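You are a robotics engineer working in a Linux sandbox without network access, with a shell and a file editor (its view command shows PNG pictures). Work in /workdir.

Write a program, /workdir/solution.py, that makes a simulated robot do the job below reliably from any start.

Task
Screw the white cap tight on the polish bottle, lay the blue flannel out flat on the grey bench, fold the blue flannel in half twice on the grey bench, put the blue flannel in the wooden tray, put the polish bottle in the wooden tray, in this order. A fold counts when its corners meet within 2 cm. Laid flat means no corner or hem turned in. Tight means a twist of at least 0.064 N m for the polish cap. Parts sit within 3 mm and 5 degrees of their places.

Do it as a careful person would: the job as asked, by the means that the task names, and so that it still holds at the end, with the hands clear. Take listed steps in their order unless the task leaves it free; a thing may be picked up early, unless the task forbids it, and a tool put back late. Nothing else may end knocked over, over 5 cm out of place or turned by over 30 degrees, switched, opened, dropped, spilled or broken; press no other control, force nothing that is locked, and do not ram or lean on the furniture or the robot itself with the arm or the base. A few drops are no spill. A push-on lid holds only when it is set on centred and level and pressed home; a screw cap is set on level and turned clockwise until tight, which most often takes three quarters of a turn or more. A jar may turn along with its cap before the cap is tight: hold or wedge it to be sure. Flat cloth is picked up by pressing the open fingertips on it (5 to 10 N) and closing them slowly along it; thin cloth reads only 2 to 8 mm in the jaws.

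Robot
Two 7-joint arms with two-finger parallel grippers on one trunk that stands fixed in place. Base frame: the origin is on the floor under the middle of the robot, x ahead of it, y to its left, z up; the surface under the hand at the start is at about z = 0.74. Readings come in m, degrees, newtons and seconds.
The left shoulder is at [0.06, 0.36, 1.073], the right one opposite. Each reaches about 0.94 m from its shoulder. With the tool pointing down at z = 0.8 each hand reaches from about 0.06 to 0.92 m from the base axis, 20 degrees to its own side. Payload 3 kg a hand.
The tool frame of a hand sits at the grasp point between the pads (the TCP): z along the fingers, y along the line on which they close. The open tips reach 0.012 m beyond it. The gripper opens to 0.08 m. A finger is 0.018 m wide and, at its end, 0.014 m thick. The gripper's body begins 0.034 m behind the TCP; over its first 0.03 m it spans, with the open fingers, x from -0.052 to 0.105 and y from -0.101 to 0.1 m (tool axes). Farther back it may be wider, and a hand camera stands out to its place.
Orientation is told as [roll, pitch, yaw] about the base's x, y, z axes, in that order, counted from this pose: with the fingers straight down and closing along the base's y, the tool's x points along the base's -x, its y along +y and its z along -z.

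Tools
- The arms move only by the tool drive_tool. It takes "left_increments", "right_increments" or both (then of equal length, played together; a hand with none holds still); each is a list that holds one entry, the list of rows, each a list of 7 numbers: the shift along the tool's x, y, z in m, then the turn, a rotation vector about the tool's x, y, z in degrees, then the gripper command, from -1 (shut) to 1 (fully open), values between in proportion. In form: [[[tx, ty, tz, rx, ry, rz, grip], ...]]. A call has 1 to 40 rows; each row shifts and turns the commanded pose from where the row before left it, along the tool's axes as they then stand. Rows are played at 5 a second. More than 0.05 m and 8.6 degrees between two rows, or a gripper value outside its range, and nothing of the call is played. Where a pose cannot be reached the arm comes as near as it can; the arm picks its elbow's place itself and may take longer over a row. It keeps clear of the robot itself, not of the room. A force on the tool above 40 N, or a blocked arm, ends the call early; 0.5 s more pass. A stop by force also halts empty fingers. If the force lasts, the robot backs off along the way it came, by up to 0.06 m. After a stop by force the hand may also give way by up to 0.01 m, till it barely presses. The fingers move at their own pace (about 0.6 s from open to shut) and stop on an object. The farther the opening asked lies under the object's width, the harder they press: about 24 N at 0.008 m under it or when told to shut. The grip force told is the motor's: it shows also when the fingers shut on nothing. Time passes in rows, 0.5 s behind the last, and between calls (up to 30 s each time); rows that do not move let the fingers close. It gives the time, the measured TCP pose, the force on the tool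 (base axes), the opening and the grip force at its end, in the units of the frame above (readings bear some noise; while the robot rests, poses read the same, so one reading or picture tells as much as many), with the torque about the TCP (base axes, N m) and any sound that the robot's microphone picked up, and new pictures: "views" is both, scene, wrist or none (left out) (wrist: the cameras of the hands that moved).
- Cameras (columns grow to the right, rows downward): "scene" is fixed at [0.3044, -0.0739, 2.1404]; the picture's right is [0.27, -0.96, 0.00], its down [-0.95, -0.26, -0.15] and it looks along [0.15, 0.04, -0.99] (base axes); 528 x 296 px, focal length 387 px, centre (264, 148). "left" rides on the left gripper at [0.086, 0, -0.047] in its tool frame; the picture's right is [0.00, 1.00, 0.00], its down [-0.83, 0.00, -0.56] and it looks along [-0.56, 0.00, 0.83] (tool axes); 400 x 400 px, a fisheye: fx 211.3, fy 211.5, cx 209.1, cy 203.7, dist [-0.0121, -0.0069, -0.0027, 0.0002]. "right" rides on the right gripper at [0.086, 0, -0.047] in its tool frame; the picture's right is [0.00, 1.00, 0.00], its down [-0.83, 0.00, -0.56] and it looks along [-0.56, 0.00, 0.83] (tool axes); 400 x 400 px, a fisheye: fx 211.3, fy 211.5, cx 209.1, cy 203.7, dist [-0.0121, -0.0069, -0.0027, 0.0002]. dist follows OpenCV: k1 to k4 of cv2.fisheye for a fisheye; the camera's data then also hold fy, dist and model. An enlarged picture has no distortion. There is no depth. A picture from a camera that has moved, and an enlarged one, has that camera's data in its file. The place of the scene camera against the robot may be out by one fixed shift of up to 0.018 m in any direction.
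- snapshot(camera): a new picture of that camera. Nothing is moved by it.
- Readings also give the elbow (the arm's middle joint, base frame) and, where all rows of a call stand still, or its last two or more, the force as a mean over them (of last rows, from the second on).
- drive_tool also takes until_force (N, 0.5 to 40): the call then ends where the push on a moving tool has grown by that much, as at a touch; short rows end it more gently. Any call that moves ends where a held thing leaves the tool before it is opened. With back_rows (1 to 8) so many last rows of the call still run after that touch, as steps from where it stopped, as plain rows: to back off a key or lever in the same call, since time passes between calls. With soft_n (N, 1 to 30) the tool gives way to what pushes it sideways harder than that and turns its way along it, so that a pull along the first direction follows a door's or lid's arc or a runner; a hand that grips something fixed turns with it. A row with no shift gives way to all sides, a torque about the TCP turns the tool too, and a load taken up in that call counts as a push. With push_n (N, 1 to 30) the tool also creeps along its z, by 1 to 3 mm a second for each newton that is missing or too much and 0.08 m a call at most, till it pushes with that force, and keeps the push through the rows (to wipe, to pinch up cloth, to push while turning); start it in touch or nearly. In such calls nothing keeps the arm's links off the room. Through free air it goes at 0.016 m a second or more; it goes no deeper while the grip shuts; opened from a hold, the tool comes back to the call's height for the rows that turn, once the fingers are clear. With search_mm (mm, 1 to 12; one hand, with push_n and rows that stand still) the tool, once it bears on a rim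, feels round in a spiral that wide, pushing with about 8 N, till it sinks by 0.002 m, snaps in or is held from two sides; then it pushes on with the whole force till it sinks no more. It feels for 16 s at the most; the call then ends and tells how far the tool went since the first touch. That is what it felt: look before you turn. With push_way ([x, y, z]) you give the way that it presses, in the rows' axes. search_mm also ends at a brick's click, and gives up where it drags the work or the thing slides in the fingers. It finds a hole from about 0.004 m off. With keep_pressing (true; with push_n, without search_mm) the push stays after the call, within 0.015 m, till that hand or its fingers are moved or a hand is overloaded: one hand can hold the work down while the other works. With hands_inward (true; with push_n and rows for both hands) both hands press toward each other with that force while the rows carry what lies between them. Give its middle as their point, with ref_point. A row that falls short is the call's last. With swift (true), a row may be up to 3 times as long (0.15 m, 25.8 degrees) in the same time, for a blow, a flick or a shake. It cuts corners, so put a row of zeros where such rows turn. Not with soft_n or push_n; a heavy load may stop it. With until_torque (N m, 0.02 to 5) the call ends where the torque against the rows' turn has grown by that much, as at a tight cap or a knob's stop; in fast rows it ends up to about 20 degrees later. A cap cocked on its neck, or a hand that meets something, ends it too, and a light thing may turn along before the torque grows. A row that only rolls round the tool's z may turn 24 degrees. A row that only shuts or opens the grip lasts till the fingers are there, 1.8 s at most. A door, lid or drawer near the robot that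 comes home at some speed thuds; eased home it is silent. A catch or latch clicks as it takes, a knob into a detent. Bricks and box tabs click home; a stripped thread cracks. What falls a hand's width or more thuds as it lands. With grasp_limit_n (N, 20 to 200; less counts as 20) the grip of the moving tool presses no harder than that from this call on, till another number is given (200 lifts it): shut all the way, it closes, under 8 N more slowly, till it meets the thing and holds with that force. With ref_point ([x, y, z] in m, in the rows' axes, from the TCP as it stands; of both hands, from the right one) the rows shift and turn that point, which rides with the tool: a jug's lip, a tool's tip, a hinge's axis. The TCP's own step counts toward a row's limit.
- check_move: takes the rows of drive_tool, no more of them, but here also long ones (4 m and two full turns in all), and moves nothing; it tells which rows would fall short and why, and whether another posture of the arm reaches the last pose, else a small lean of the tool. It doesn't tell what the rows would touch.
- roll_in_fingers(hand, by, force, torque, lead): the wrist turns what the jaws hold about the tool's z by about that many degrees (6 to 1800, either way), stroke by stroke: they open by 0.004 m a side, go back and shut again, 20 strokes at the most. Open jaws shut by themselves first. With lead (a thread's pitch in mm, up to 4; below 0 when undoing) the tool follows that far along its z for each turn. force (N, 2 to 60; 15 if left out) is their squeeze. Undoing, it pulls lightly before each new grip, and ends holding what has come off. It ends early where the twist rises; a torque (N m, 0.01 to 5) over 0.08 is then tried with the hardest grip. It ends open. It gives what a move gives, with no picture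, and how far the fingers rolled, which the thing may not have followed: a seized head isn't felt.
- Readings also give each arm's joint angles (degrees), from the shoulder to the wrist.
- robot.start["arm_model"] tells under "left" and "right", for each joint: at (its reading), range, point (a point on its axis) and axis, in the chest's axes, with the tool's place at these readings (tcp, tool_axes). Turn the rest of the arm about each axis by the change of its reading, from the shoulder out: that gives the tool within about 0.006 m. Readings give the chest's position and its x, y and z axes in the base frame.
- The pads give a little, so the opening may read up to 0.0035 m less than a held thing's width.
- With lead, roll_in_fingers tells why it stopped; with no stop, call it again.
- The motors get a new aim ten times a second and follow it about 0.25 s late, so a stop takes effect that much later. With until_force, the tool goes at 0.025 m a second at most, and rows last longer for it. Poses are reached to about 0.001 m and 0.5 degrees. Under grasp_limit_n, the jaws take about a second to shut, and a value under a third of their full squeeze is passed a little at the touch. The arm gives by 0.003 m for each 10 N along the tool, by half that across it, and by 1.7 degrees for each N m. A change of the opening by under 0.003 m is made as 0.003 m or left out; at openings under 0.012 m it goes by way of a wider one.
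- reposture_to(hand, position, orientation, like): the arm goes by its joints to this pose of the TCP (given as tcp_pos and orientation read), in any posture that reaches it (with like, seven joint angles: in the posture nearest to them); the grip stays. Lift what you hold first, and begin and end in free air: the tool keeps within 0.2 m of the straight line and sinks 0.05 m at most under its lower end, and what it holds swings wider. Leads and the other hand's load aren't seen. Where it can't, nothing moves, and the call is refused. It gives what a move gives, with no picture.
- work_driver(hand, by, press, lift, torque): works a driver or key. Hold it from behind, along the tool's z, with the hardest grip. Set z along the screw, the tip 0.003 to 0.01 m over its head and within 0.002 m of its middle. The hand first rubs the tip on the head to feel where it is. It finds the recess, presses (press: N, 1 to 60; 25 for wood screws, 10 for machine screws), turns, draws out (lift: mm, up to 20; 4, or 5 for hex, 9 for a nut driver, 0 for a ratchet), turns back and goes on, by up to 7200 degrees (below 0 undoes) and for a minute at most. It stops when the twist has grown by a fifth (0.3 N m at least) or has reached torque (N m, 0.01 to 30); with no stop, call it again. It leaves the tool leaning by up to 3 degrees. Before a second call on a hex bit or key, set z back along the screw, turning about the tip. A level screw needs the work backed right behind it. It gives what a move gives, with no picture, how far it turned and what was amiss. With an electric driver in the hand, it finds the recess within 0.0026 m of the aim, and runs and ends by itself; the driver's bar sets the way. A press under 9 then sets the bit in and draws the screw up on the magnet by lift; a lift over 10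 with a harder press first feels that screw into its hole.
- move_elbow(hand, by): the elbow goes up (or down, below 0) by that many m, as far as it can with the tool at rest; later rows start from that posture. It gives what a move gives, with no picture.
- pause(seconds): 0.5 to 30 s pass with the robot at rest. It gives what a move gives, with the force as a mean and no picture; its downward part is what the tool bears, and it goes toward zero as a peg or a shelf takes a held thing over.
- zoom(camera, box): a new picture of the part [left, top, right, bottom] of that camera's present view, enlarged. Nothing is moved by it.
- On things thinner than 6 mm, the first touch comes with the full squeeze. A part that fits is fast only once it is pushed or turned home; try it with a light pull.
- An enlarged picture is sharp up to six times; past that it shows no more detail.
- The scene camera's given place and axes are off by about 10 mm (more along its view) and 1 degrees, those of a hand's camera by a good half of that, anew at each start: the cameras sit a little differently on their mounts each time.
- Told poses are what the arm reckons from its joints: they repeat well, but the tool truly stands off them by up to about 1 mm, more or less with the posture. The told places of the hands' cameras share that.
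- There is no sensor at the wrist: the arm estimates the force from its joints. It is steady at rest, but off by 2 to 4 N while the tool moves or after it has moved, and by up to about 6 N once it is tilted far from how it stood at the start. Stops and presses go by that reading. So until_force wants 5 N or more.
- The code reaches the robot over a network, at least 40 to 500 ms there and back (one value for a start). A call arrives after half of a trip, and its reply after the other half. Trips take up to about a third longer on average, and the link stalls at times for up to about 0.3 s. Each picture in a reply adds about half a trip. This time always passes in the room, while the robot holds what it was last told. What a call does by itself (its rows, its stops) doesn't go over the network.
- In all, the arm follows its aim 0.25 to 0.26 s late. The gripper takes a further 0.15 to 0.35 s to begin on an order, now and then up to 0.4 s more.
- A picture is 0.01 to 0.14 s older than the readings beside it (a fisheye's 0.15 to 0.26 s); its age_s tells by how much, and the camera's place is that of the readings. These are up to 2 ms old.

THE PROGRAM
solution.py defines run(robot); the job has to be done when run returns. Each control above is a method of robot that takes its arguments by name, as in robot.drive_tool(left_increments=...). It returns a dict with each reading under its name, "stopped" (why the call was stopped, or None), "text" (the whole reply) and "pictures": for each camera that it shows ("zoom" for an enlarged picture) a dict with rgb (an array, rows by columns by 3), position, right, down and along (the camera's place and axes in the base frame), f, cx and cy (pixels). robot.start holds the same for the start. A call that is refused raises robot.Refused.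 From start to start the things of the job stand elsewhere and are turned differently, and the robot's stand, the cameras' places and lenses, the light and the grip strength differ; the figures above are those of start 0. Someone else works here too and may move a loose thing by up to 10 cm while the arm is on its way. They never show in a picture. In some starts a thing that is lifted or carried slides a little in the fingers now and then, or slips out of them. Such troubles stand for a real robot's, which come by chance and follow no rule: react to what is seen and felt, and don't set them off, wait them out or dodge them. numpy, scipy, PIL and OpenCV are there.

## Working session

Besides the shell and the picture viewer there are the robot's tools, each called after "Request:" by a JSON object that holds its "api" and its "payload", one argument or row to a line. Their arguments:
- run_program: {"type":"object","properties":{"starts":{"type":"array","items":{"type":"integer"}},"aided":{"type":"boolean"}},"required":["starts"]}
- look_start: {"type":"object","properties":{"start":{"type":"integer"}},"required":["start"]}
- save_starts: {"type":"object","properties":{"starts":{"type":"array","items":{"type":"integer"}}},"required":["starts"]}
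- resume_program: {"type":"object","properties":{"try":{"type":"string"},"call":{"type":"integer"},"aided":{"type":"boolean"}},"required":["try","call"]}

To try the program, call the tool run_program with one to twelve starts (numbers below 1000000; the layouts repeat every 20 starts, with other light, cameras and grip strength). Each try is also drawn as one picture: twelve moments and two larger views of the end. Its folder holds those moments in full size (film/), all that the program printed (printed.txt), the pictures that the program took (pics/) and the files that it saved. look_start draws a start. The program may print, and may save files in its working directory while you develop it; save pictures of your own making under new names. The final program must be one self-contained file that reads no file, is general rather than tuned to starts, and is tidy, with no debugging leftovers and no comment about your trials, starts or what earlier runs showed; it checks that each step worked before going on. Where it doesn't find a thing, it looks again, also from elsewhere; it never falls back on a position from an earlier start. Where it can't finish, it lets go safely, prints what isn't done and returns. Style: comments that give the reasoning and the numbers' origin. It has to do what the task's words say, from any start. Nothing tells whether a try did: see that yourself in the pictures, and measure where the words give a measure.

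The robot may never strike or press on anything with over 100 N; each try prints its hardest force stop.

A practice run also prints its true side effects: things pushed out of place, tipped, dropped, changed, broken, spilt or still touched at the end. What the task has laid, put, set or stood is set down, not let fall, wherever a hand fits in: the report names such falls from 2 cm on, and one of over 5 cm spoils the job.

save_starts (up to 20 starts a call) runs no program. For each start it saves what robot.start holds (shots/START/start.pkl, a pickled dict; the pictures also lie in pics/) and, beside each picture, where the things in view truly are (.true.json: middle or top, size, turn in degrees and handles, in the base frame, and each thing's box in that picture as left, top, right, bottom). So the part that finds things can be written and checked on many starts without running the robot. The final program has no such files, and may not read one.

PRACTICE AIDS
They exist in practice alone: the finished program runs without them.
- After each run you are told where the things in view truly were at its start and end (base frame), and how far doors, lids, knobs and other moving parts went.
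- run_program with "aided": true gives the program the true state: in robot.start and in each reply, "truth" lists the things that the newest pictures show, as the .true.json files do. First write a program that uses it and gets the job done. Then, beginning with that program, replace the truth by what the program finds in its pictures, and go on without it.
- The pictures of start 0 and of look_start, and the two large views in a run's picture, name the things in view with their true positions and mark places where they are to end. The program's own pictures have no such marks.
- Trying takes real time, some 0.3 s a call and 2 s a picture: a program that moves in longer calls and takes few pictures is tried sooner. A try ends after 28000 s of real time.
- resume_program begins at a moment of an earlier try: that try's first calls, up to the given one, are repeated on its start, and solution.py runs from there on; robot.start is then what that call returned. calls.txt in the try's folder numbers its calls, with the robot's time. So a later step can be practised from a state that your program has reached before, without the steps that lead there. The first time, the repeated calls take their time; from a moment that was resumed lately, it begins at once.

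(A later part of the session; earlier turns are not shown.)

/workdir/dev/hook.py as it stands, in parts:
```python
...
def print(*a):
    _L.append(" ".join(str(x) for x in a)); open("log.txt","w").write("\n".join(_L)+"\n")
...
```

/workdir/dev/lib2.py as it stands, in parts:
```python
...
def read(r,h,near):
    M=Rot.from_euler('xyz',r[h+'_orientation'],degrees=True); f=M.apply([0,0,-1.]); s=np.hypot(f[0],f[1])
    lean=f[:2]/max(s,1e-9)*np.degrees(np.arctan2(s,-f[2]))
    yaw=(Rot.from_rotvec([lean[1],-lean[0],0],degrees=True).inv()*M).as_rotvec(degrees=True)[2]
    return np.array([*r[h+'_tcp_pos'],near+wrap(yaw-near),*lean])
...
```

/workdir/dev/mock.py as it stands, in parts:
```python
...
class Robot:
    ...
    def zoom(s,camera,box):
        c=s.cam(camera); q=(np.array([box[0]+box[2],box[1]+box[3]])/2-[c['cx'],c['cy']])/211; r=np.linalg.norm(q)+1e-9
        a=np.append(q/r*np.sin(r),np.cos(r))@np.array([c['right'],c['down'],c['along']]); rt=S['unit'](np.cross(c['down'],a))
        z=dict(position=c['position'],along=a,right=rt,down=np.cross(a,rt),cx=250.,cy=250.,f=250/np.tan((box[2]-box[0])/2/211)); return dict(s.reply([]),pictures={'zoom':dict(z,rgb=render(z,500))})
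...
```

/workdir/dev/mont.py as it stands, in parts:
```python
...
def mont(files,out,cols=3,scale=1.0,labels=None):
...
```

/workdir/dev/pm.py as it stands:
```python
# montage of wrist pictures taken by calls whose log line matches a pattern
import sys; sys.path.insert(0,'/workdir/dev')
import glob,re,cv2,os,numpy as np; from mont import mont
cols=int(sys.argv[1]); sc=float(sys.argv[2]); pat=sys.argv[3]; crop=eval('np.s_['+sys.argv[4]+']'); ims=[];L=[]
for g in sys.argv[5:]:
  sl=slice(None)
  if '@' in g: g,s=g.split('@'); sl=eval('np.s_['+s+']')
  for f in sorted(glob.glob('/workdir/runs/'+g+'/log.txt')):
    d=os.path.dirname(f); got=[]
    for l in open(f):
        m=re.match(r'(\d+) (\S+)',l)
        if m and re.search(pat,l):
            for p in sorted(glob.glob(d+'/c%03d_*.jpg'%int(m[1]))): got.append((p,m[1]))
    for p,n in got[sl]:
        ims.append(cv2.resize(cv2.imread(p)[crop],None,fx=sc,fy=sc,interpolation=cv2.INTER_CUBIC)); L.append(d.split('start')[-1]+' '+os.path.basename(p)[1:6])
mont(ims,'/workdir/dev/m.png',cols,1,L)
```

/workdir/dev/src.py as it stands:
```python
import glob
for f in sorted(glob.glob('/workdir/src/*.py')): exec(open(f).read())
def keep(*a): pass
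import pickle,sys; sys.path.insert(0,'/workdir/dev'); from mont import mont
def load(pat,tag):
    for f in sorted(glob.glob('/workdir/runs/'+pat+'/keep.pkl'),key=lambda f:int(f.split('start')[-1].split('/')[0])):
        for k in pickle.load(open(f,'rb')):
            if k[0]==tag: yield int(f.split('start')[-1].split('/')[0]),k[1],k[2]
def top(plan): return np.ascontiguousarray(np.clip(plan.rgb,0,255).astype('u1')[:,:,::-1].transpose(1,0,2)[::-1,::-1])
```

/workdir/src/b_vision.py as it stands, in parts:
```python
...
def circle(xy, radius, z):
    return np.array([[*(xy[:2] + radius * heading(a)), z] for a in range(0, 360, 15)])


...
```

View /workdir/dev/m.png

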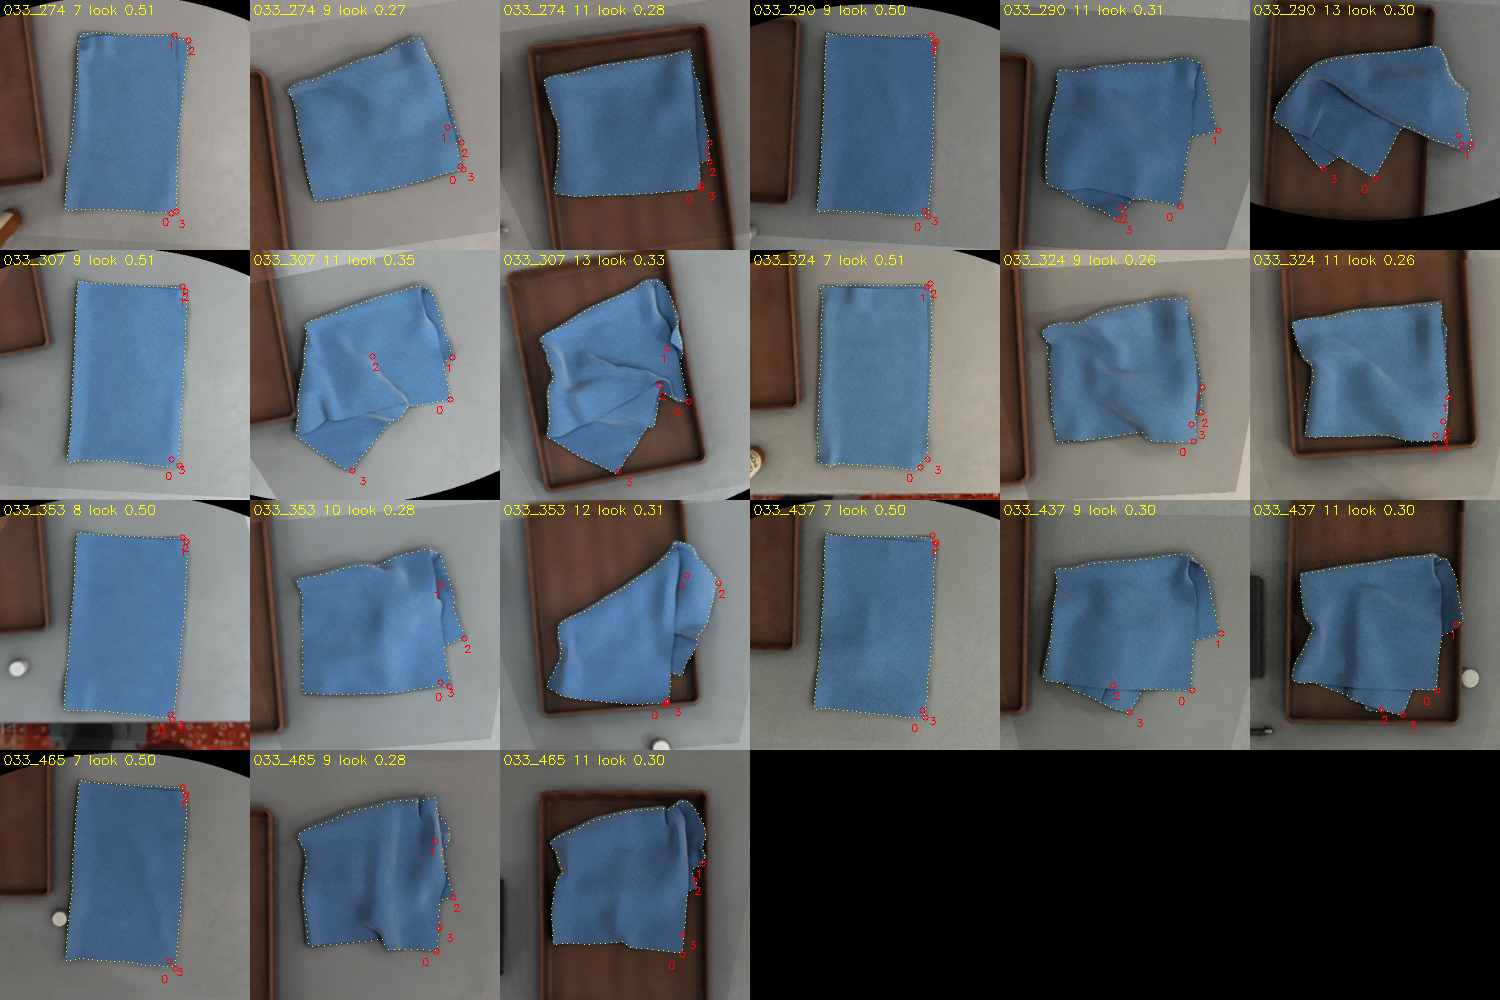

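```bash
cd /workdir; python3 dev/st.py '031*' 'fold|scoop|down|open|wiped' | cut -c1-130 | grep -v '^ *$' | head -90; python3 dev/keeps.py 8 190 look '031_start49@-3:-1' '031_start70@-3:-1' '031_start27@-3:-1' '031_start164@-3:-1' '031_start197@-3:-1' '031_start209@-3:-1' '031_start134@-3:-1' '031_start234@-3:-1'
```

```text
== 031_start3
  FAILED the flannel is not laid flat
== 031_start27
 fold1   0.5 top26 z10,5,1,1 0-3 (2,-8) 1-2 (4,17) w30.3
 scoop   0.48 top56 z56,5,1,25 0-3 (-1,-7) 1-2 (5,17) w3.3
 scoop   0.45 top56 z44,5,1,21 0-3 (0,-19) 1-2 (5,17) w11.1
  91 fold_again:939 t219+3.9(19) l[0.575, -0.21, 0.825][0, -8, -91] w11. (row 12: the arm would meet the other arm; short by 0.01 
  FAILED a pose was out of reach
== 031_start49
 fold1   0.52 top18 z9,2,1,1 0-3 (8,-10) 1-2 (13,26) w30.3
 scoop   0.49 top51 z42,2,1,23 0-3 (0,-14) 1-2 (12,25) w3.6
 scoop   0.45 top55 z28,2,1,19 0-3 (-1,-21) 1-2 (11,26) w3.2
 down    0.25 top43 z26,2,1,7 (0,-14) (55,13) (44,-12) at (660,-325) MAX 65 w3.4 w3.6
 open    0.26 top29 z3,2,1,23 (19,-16) (42,15) (32,-9) at (680,-329) MAX 49 w59.5 w60.2
 wiped   0.26 top29 z3,3,1,6 (0,-6) (24,23) (13,0) at (698,-341) MAX 37 w59.5 w60.2
 fold2   0.26 top29 z3,2,1,19 (8,-8) (32,21) (21,-3) at (690,-339) MAX 41 w60.2
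 scoop   0.24 top57 z6,2,1,20 (8,-9) (33,20) (21,-4) at (685,-340) MAX 42 w3.1
 down    0.22 top48 z5,21,1,17 (11,4) (28,20) (18,-3) at (701,-59) MAX 34 w3.1
== 031_start70
 fold1   0.52 top15 z9,3,1,1 0-3 (-11,-3) 1-2 (-9,-7) w29.8
 scoop   0.49 top53 z53,3,1,15 0-3 (10,-21) 1-2 (-9,-7) w2.9
 scoop   0.46 top57 z42,3,1,18 0-3 (10,-36) 1-2 (-9,-7) w3.6
 down    0.27 top50 z41,3,1,11 (15,-29) (54,-30) (63,-23) at (605,-372) MAX 67 w3.6 w2.6
 open    0.26 top28 z2,1,1,10 (50,-31) (52,-30) (61,-23) at (609,-371) MAX 65 w60.2 w60.2
 wiped   0.26 top28 z2,1,1,25 (39,-24) (41,-22) (50,-15) at (620,-379) MAX 57 w60.2 w60.2
 fold2   0.26 top28 z2,1,1,25 (39,-24) (41,-22) (50,-15) at (620,-379) MAX 57 w60.2
 scoop   0.23 top57 z3,2,1,24 (40,-28) (42,-27) (51,-20) at (619,-382) MAX 59 w7.7
 down    0.22 top54 z9,7,6,31 (36,-30) (34,-30) (40,-29) at (633,-116) MAX 55 w7.7
== 031_start92
  FAILED the flannel is not laid flat
== 031_start113
  FAILED the flannel is not laid flat
== 031_start134
 fold1   0.51 top23 z7,3,1,1 0-3 (-5,-7) 1-2 (-4,9) w30.5
 scoop   0.47 top46 z42,4,1,25 0-3 (-1,-5) 1-2 (-17,2) w2.2
  60 scoop:903 t149+3.5(16) l[0.374, -0.142, 0.931][2, 0, -94] w45.4 F[- (row 12: the arm would meet the other arm; short by 0.005
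  FAILED a pose was out of reach
== 031_start158
  FAILED the flannel is not laid flat
== 031_start164
  FAILED the flannel is not laid flat
== 031_start197
 fold1   0.5 top21 z5,4,2,1 0-3 (3,-9) 1-2 (8,20) w29.5
 scoop   0.48 top41 z41,4,2,25 0-3 (-3,-10) 1-2 (8,19) w11.1
  86 scoop:903 t191+3.7(16) l[0.379, -0.178, 0.936][2, 0, -85] w45.1 F[0 (row 14: the arm would meet the other arm; short by 0.043
  FAILED a pose was out of reach
== 031_start209
 fold1   0.52 top18 z1,6,3,1 0-3 (6,-17) 1-2 (3,14) w30.2
 scoop   0.48 top54 z54,5,2,25 0-3 (0,-20) 1-2 (5,13) w2.9
 scoop   0.45 top58 z45,6,2,27 0-3 (0,-30) 1-2 (5,14) w4.3
  111 fold_again:939 t270+4.0(20) l[0.597, -0.176, 0.835][0, -8, -92] w4 (row 11: the arm would meet the other arm; short by 0.01 
  FAILED a pose was out of reach
== 031_start234
 fold1   0.52 top17 z9,1,3,2 0-3 (11,-5) 1-2 (15,29) w29.8
 scoop   0.49 top55 z55,1,3,24 0-3 (-3,-1) 1-2 (15,28) w3.5
  60 scoop:903 t150+3.8(14) l[0.373, -0.142, 0.933][2, 0, -91] w44.8 F[0 (row 13: the arm would meet the other arm; short by 0.022
  FAILED a pose was out of reach
```

View /workdir/dev/m.png

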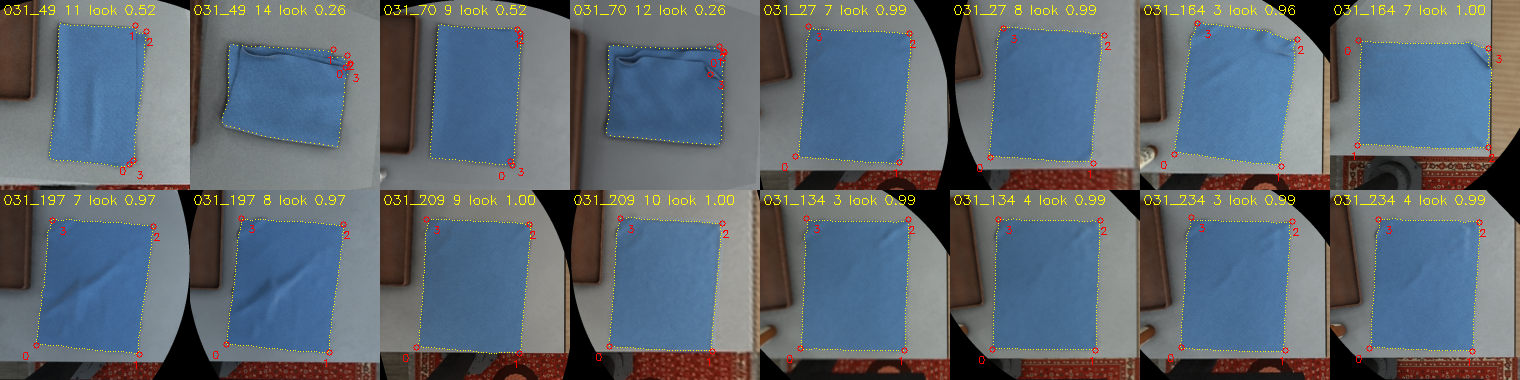

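```bash
cd /workdir; cat > dev/t9.py <<'E'
exec(open('/workdir/dev/src.py').read())
ims=[];L=[]
for s,(rgb,org,out),T in load('033*','look'):
    f=T['blue flannel']
    if not 0.49<f['lies_open']<0.53: continue
    C=np.array(f['own_corners'])
    if np.linalg.norm(C[0]-C[3])>0.05: continue
    for a,b in((0,3),(1,2)):
        c=((C[a,:2]+C[b,:2])/2-org)*1000; x,y=int(c[0])-35,int(c[1])-25
        p=np.pad(rgb,((60,60),(60,60),(0,0)))[y+60:y+130,x+60:x+130]; im=cv2.resize(np.ascontiguousarray(p[:,:,::-1].transpose(1,0,2)[::-1,::-1]),None,fx=3,fy=3,interpolation=cv2.INTER_CUBIC)
        for i in(a,b):
            q=(C[i,:2]-org)*1000-[x,y]; cv2.circle(im,(int((70-q[1])*3),int((70-q[0])*3)),2,(0,0,255) if i<2 else (0,255,0),-1)
        ims.append(im); L.append(str(s))
mont(ims,'/workdir/dev/m.png',7,1,L)
E
python3 dev/t9.py; python3 - <<'E'
import cv2,glob
print(cv2.imread(glob.glob('/workdir/runs/033_start274/*zoom.jpg')[0]).shape)
E
grep -n "scoop\|drape" runs/033_start274/log.txt | cut -c1-150; python3 dev/pm.py 5 0.75 'scoop|drape|fold_again' '0:400,0:400' '033_start274@4:14' '033_start353@4:14' && cp dev/m.png dev/m2.png; python3 dev/t9.py
```

```text
(400, 400, 3)
60:51 drape:941 t136+5.8(29) l[0.363, -0.364, 0.958][-45, -3, -3] w2.8 F[0, -1, -4] r[0.639, -0.383, 0.959][-15, -1, 176] w2.8 F[1, -2, 2]  
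62:52 drape:943 t141+5.1(19) l[0.377, -0.128, 0.766][-11, 0, -4] w2.8 F[2, 0, -3] r[0.655, -0.148, 0.765][-9, 0, 176] w2.8 F[0, 0, 2]  
69:57 scoop:982 t157+7.4(6) r[0.513, -0.297, 0.83][2, 0, -5] w44.8 F[1, -1, -1]  
70:58 scoop:987 t158+1.4(1) r[0.511, -0.297, 0.771][2, 0, -5] w44.8 F[0, 0, 1]  
71:59 scoop:988 t161+3.2(5) r[0.511, -0.297, 0.754][2, 0, -5] w44.8 F[1, 0, 2] stopped in row 12 (right hand): the force on the tool changed by as muc
72:60 scoop:992 t165+4.0(11) r[0.514, -0.276, 0.754][2, 0, -5] w8.4 F[2, -2, 7]  
73:61 scoop:993 t167+1.2(6) r[0.513, -0.275, 0.771][0, 0, -5] w8.0 F[0, -1, 0]  
74:S scoop [[0.369, -0.311, 0.741], [0.662, -0.31, 0.743], [0.653, -0.332, 0.742], [0.361, -0.304, 0.741]] 0.46 0.776 sides [0.293, 0.024, 0.293, 0.01
82:68 drape:941 t191+3.4(19) l[0.478, -0.134, 0.919][-2, -15, -82] w3.8 F[0, -2, -2] r[0.494, -0.262, 0.919][28, -4, 7] w7.3 F[1, 0, 0]  
84:69 drape:943 t196+5.2(29) l[0.711, -0.102, 0.765][-2, -12, -82] w3.8 F[0, 0, 0] r[0.73, -0.228, 0.765][28, -4, 7] w7.3 F[1, 2, 2]  
92:75 scoop:982 t213+4.6(6) l[0.649, -0.105, 0.828][-6, 0, 15] w54.9 F[1, 0, -3]  
93:76 scoop:987 t215+1.4(2) l[0.651, -0.106, 0.775][-6, 0, 15] w54.9 F[1, -2, -1]  
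94:77 scoop:988 t218+3.2(6) l[0.651, -0.106, 0.757][-6, 0, 15] w54.9 F[1, -1, -1] stopped in row 12 (left hand): the force on the tool changed by as m
95:78 scoop:992 t222+4.4(18) l[0.659, -0.135, 0.755][-7, 0, 15] w4.2 F[2, 2, 8]  
96:79 scoop:993 t224+1.2(7) l[0.658, -0.133, 0.769][0, 0, 15] w4.2 F[1, 0, -2]  
97:S scoop [[0.615, -0.299, 0.742], [0.667, -0.284, 0.741], [0.648, -0.301, 0.745], [0.617, -0.298, 0.741]] 0.24 0.791 sides [0.054, 0.026, 0.031, 0.0
```

View /workdir/dev/m.png

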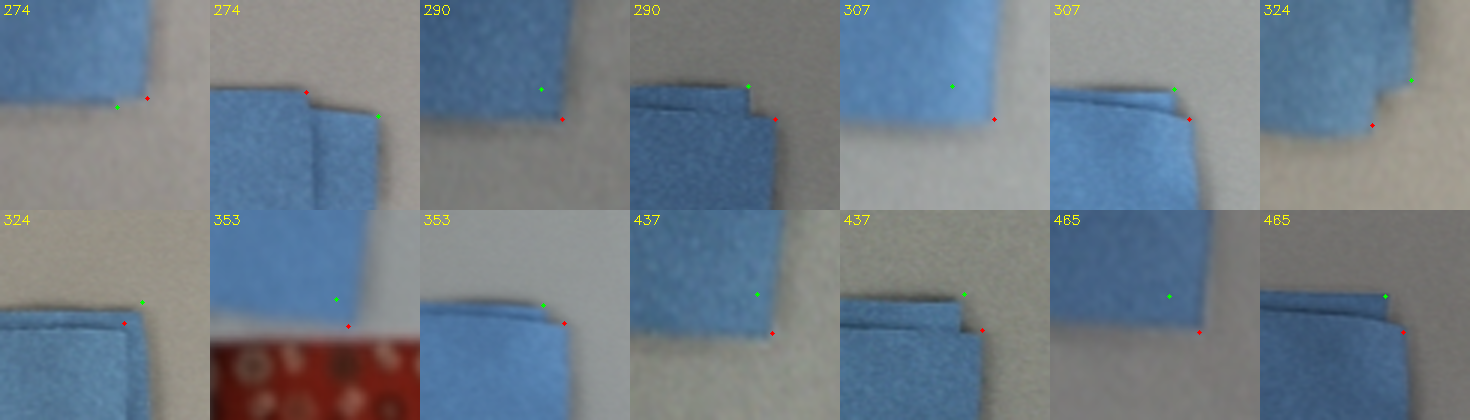

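View /workdir/dev/m2.png

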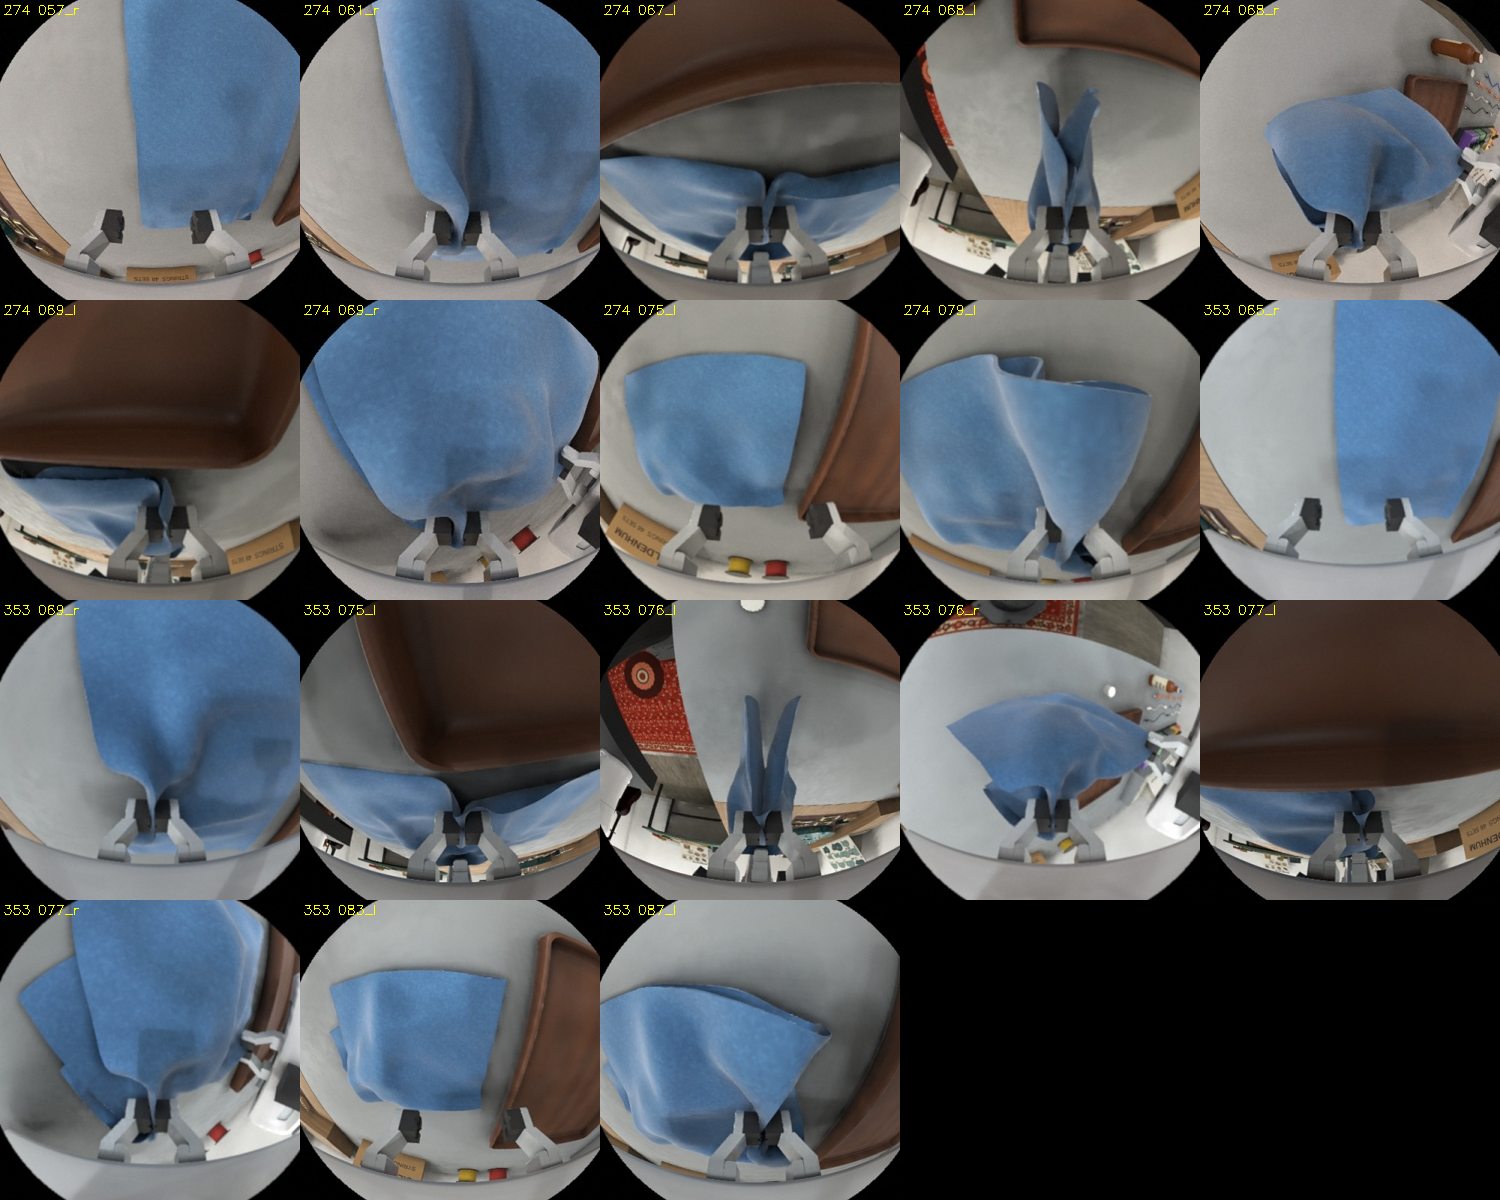

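```bash
cd /workdir; grep -n "fold_again\|scoop:" runs/031_start70/log.txt | cut -c1-170; ls runs/031_start70 | grep '^c0[6-9]' | tr '\n' ' '; cat > dev/t10.py <<'E'
import sys; sys.path.insert(0,'/workdir/dev')
import cv2,glob,re; from mont import mont
ims=[];L=[]
for s in (70,49):
    d=f'/workdir/runs/031_start{s}'
    ns=[int(l.split()[0]) for l in open(d+'/log.txt') if re.match(r'\d+ (fold_again|scoop)',l)]
    fs=[f for n in ns for f in glob.glob(d+'/c%03d_right.jpg'%n)][1:5]
    for f in fs: ims.append(cv2.resize(cv2.imread(f)[150:350,110:310],None,fx=1.5,fy=1.5,interpolation=cv2.INTER_CUBIC)); L.append(f[-14:-9])
    z=sorted(glob.glob(d+'/c*_zoom.jpg'))[-2]; ims.append(cv2.resize(cv2.imread(z),(300,300))); L.append('zoom')
mont(ims,'/workdir/dev/m.png',5,1,L)
E
python3 dev/t10.py
```

```text
95:80 scoop:903 t193+4.8(5) r[0.362, -0.372, 0.83][3, 0, 86] w44.6 F[0, 0, 1]  
96:81 scoop:908 t195+2.0(2) r[0.363, -0.371, 0.771][-2, 0, 86] w44.6 F[0, 0, 1]  
97:82 scoop:909 t198+2.9(6) r[0.363, -0.371, 0.755][-2, 0, 87] w44.9 F[0, -1, 0] stopped in row 11 (right hand): the force on the tool changed by as much as was asked; th
98:83 scoop:913 t202+3.9(13) r[0.385, -0.372, 0.755][-2, 0, 87] w2.9 F[-2, 0, 6]  
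99:84 scoop:914 t203+1.2(5) r[0.385, -0.373, 0.778][0, 0, 87] w2.9 F[0, 0, 0]  
102:85 fold_again:931 t205+1.7(6) r[0.385, -0.373, 0.775][0, -28, 87] w2.6 F[-2, -1, -1]  
103:86 scoop:903 t210+4.7(17) l[0.376, -0.239, 0.829][2, 0, -94] w44.6 F[1, 1, -2]  
104:87 scoop:908 t211+1.2(4) l[0.372, -0.24, 0.772][2, 0, -94] w44.6 F[2, 2, 0]  
105:88 scoop:909 t214+2.9(9) l[0.371, -0.24, 0.754][2, 0, -94] w44.6 F[1, 2, 0] stopped in row 11 (left hand): the force on the tool changed by as much as was asked; the 
106:89 scoop:913 t218+3.9(16) l[0.392, -0.243, 0.754][2, 0, -94] w3.6 F[-1, 2, 6]  
107:90 scoop:914 t219+1.1(7) l[0.393, -0.241, 0.775][0, 0, -94] w3.6 F[1, 1, 0]  
110:91 fold_again:939 t224+5.0(26) l[0.622, -0.254, 0.763][6, -14, -94] w3.6 F[1, 0, 1] r[0.621, -0.386, 0.765][0, -14, 87] w2.6 F[-3, 0, 6]  
112:92 fold_again:942 t226+2.3(11) l[0.653, -0.257, 0.773][13, -19, -96] w60.2 F[0, 1, -1] r[0.65, -0.389, 0.761][0, -14, 86] w60.2 F[-3, 0, 0]  
114:93 fold_again:944 t228+2.3(9) l[0.682, -0.26, 0.793][24, -27, -100] w60.2 F[0, 2, -1] r[0.7, -0.392, 0.763][0, -14, 86] w60.2 F[-1, 0, -1]  
116:94 fold_again:946 t230+1.6(2) l[0.668, -0.246, 0.881][24, -27, -100] w60.2 F[1, 1, 1] r[0.679, -0.391, 0.88][0, -14, 86] w60.2 F[-1, 0, -1]  
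121:98 scoop:903 t241+4.5(5) r[0.586, -0.226, 0.83][-4, 0, -1] w55.2 F[1, 0, 0]  
122:99 scoop:908 t242+1.3(1) r[0.588, -0.223, 0.773][-4, 0, -1] w55.2 F[0, 0, 0]  
123:100 scoop:909 t245+3.0(7) r[0.587, -0.224, 0.755][-4, 0, 0] w55.2 F[0, 0, 1] stopped in row 12 (right hand): the force on the tool changed by as much as was asked; th
124:101 scoop:913 t250+4.3(20) r[0.588, -0.251, 0.755][-4, 0, 0] w7.9 F[1, 2, 7]  
125:102 scoop:914 t251+1.1(6) r[0.587, -0.252, 0.777][0, 0, 0] w7.7 F[0, 0, -1]  
c063_right.jpg c064_right.jpg c065_zoom.jpg c066_right.jpg c067_zoom.jpg c078_right.jpg c079_zoom.jpg c080_right.jpg c084_right.jpg c086_left.jpg c090_left.jpg c091_left.jpg c091_right.jpg c092_left.jpg c092_right.jpg c093_left.jpg c093_right.jpg c096_right.jpg c097_zoom.jpg c098_right.jpg 
```

View /workdir/dev/m.png

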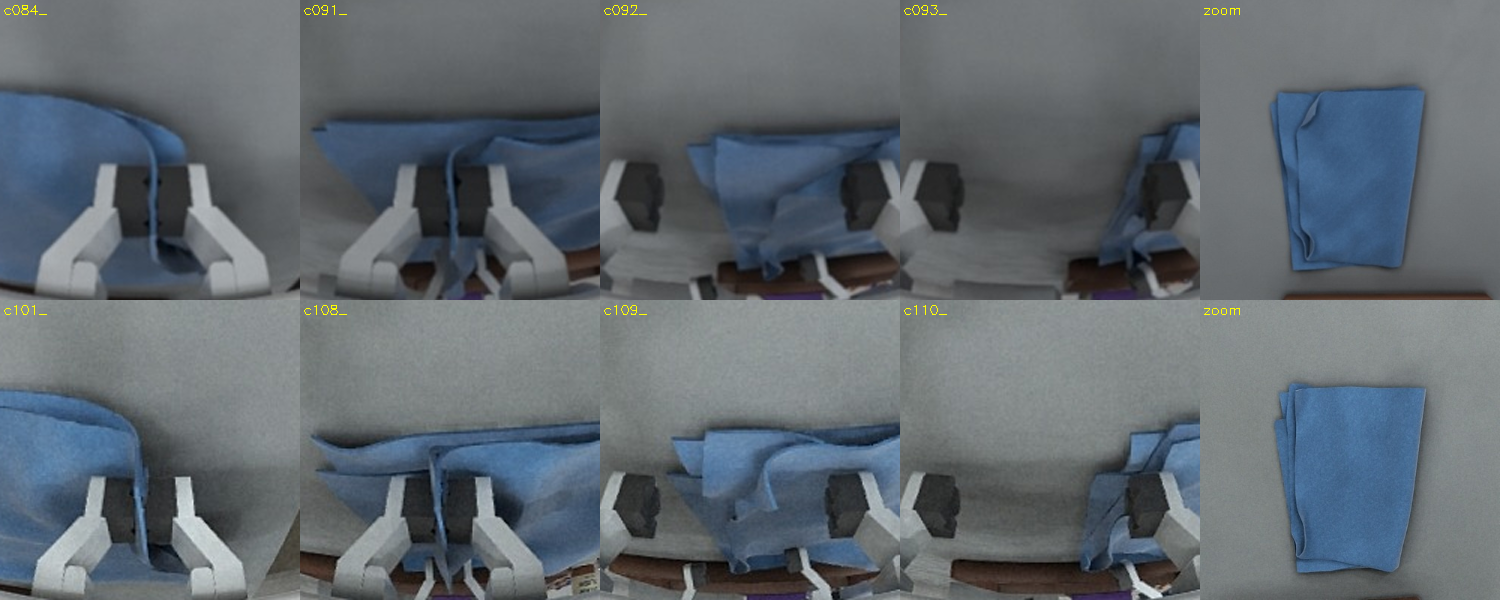

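```bash
cd /workdir; python3 dev/keeps.py 7 215 look '033_start249' '033_start378' '033_start392' '033_start403' '033_start456' '033_start353@:3'; grep -h "^take\|^apart\|held thing\|above 40\|out of reach" runs/033_start249/log.txt runs/033_start378/log.txt | cut -c1-170; grep -h "^# sheet" runs/033_start{378,392,403,456}/log.txt | cut -c1-100
```

```text
take right 0 [0.724, -0.342] [-0.791, 0.612] 0.5624340523270224
take left -90 [0.518, -0.198] [0.801, -0.599] 0.7873361826171893
take left 0 [0.535, -0.189] [0.614, -0.789] 0.8209820485607173
take right 0 [0.488, -0.397] [0.246, 0.969] 2.6349280161380446
take left -90 [0.528, -0.172] [0.626, -0.78] 0.9549684829828339
apart 0.2872 {'left': 0.0032, 'right': 0.0046}
take right 90 [0.504, -0.242] [0.886, -0.465] 0.6242892366403086
take right 0 [0.509, -0.249] [0.91, -0.414] 0.8817027238498942
take right 0 [0.702, -0.142] [-0.825, -0.565] 3.0
take left -90 [0.444, -0.183] [0.904, -0.428] 0.4986113922644795
take left 0 [0.455, -0.186] [0.875, -0.484] 0.8102358660379794
apart 0.2352 {'left': 0.0017, 'right': 0.0029}
take right 0 [0.385, -0.356] [0.817, 0.577] 0.9589095279702727
take right -90 [0.393, -0.355] [0.756, 0.654] 3.0
take left 0 [0.405, -0.141] [0.636, -0.772] 0.6610706049147173
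take left -90 [0.403, -0.145] [0.692, -0.722] 1.0013114488302277
165 hang_and_lay:811 t315+1.5(6) r[0.34, -0.404, 1.13][7, -7, 44] w0.0 F[0, 0, -1] stopped in row 5 (right hand): the held thing left the tool; the commanded pose is now 
apart 0.2421 {'left': 0.0023, 'right': 0.0}
take right 0 [0.744, -0.124] [-0.779, -0.627] 1.31127278797728
184 pinch:709 t358+1.0(3) r[0.708, -0.153, 0.779][0, 0, -142] w0.0 F[-1, -1, 0] stopped in row 1 (right hand): the held thing left the tool; the commanded pose is now the
FAILED stopped in row 1 (right hand): the held thing left the tool; the commanded pose is now the measured one
take right 90 [0.617, -0.15] [0.707, -0.707] 0.9008579244221964
take right 0 [0.81, -0.212] [-0.994, -0.112] 0.3084861221786196
take left -90 [0.529, -0.126] [0.679, -0.734] 0.5635583668320685
apart 0.26180000000000003 {'left': 0.0029, 'right': 0.0025}
take right 0 [0.395, -0.406] [0.738, 0.675] 0.8115800354729091
take right -90 [0.398, -0.404] [0.71, 0.704] 0.6308987114695459
take left 0 [0.399, -0.097] [0.658, -0.753] 0.4072295872853395
78 hang_and_lay:811 t149+2.0(6) r[0.34, -0.417, 1.13][7, -7, 44] w2.5 F[0, 1, -1] stopped in row 8 (left hand): the held thing left the tool; the commanded pose is now th
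apart 0.2661 {'left': 0.0004, 'right': 0.0025}
take right 0 [0.744, -0.395] [-0.776, -0.631] 3.0
take left -90 [0.448, -0.271] [0.113, -0.994] 1.6304043993529738
106 pinch:709 t204+0.9(4) l[0.452, -0.317, 0.773][0, 0, -173] w0.0 F[0, 0, 1] stopped in row 1 (left hand): the held thing left the tool; the commanded pose is now the me
FAILED stopped in row 1 (left hand): the held thing left the tool; the commanded pose is now the measured one
# sheet [0.212, 0.161, 0.031] [0.007, 0.083, 0.002, 0.009] [0.007, 0.083, 0.002, 0.009] [[0.684, -0.
# sheet [0.242, 0.202, 0.026] [0.041, 0.02, 0.016, 0.027] [0.041, 0.02, 0.016, 0.027] [[0.528, -0.08
# sheet [0.378, 0.306, 0.004] [0.008, 0.006, 0.0, 0.016] [0.0, 0.006, 0.0, 0.0] [[0.403, -0.082], [0
# sheet [0.359, 0.123, 0.022] [0.015, 0.018, 0.002, 0.086] [0.015, 0.018, 0.002, 0.086] [[0.429, -0.
# sheet [0.212, 0.168, 0.035] [0.022, 0.165, 0.004, 0.016] [0.022, 0.165, 0.004, 0.016] [[0.736, -0.
# sheet [0.244, 0.303, 0.044] [0.066, 0.009, 0.032, 0.017] [0.066, 0.009, 0.032, 0.0] [[0.414, -0.10
# sheet [0.329, 0.313, 0.005] [0.01, 0.001, 0.002, 0.025] [0.0, 0.0, 0.0, 0.025] [[0.39, -0.147], [0
# sheet [0.397, 0.313, 0.004] [0.003, 0.003, 0.001, 0.026] [0.0, 0.0, 0.0, 0.026] [[0.437, -0.146], 
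# sheet [0.394, 0.317, 0.005] [0.003, 0.004, 0.002, 0.026] [0.0, 0.0, 0.0, 0.026] [[0.459, -0.12], [
# sheet [0.214, 0.171, 0.029] [0.003, 0.084, 0.001, 0.018] [0.003, 0.084, 0.0, 0.018] [[0.605, -0.13
# sheet [0.392, 0.312, 0.003] [0.003, 0.007, 0.004, 0.012] [0.0, 0.0, 0.0, 0.012] [[0.426, -0.04], [
# sheet [0.397, 0.312, 0.004] [0.001, 0.003, 0.001, 0.012] [0.0, 0.0, 0.0, 0.012] [[0.453, -0.048], 
# sheet [0.11, 0.271, 0.031] [0.202, 0.141, 0.003, 0.049] [0.202, 0.141, 0.0, 0.049] [[0.977, -0.217
# sheet [0.233, 0.253, 0.036] [0.091, 0.022, 0.081, 0.009] [0.091, 0.022, 0.081, 0.009] [[0.376, -0.
# sheet [0.235, 0.308, 0.002] [0.006, 0.001, 0.003, 0.019] [0.0, 0.0, 0.0, 0.019] [[0.396, -0.235], 
# sheet [0.394, 0.309, 0.002] [0.0, 0.001, 0.003, 0.027] [0.0, 0.0, 0.0, 0.027] [[0.437, -0.236], [0
# sheet [0.391, 0.314, 0.003] [0.001, 0.003, 0.003, 0.021] [0.0, 0.0, 0.0, 0.021] [[0.467, -0.211], 
# sheet [0.391, 0.313, 0.003] [0.001, 0.003, 0.004, 0.022] [0.0, 0.0, 0.0, 0.022] [[0.495, -0.197], 
```

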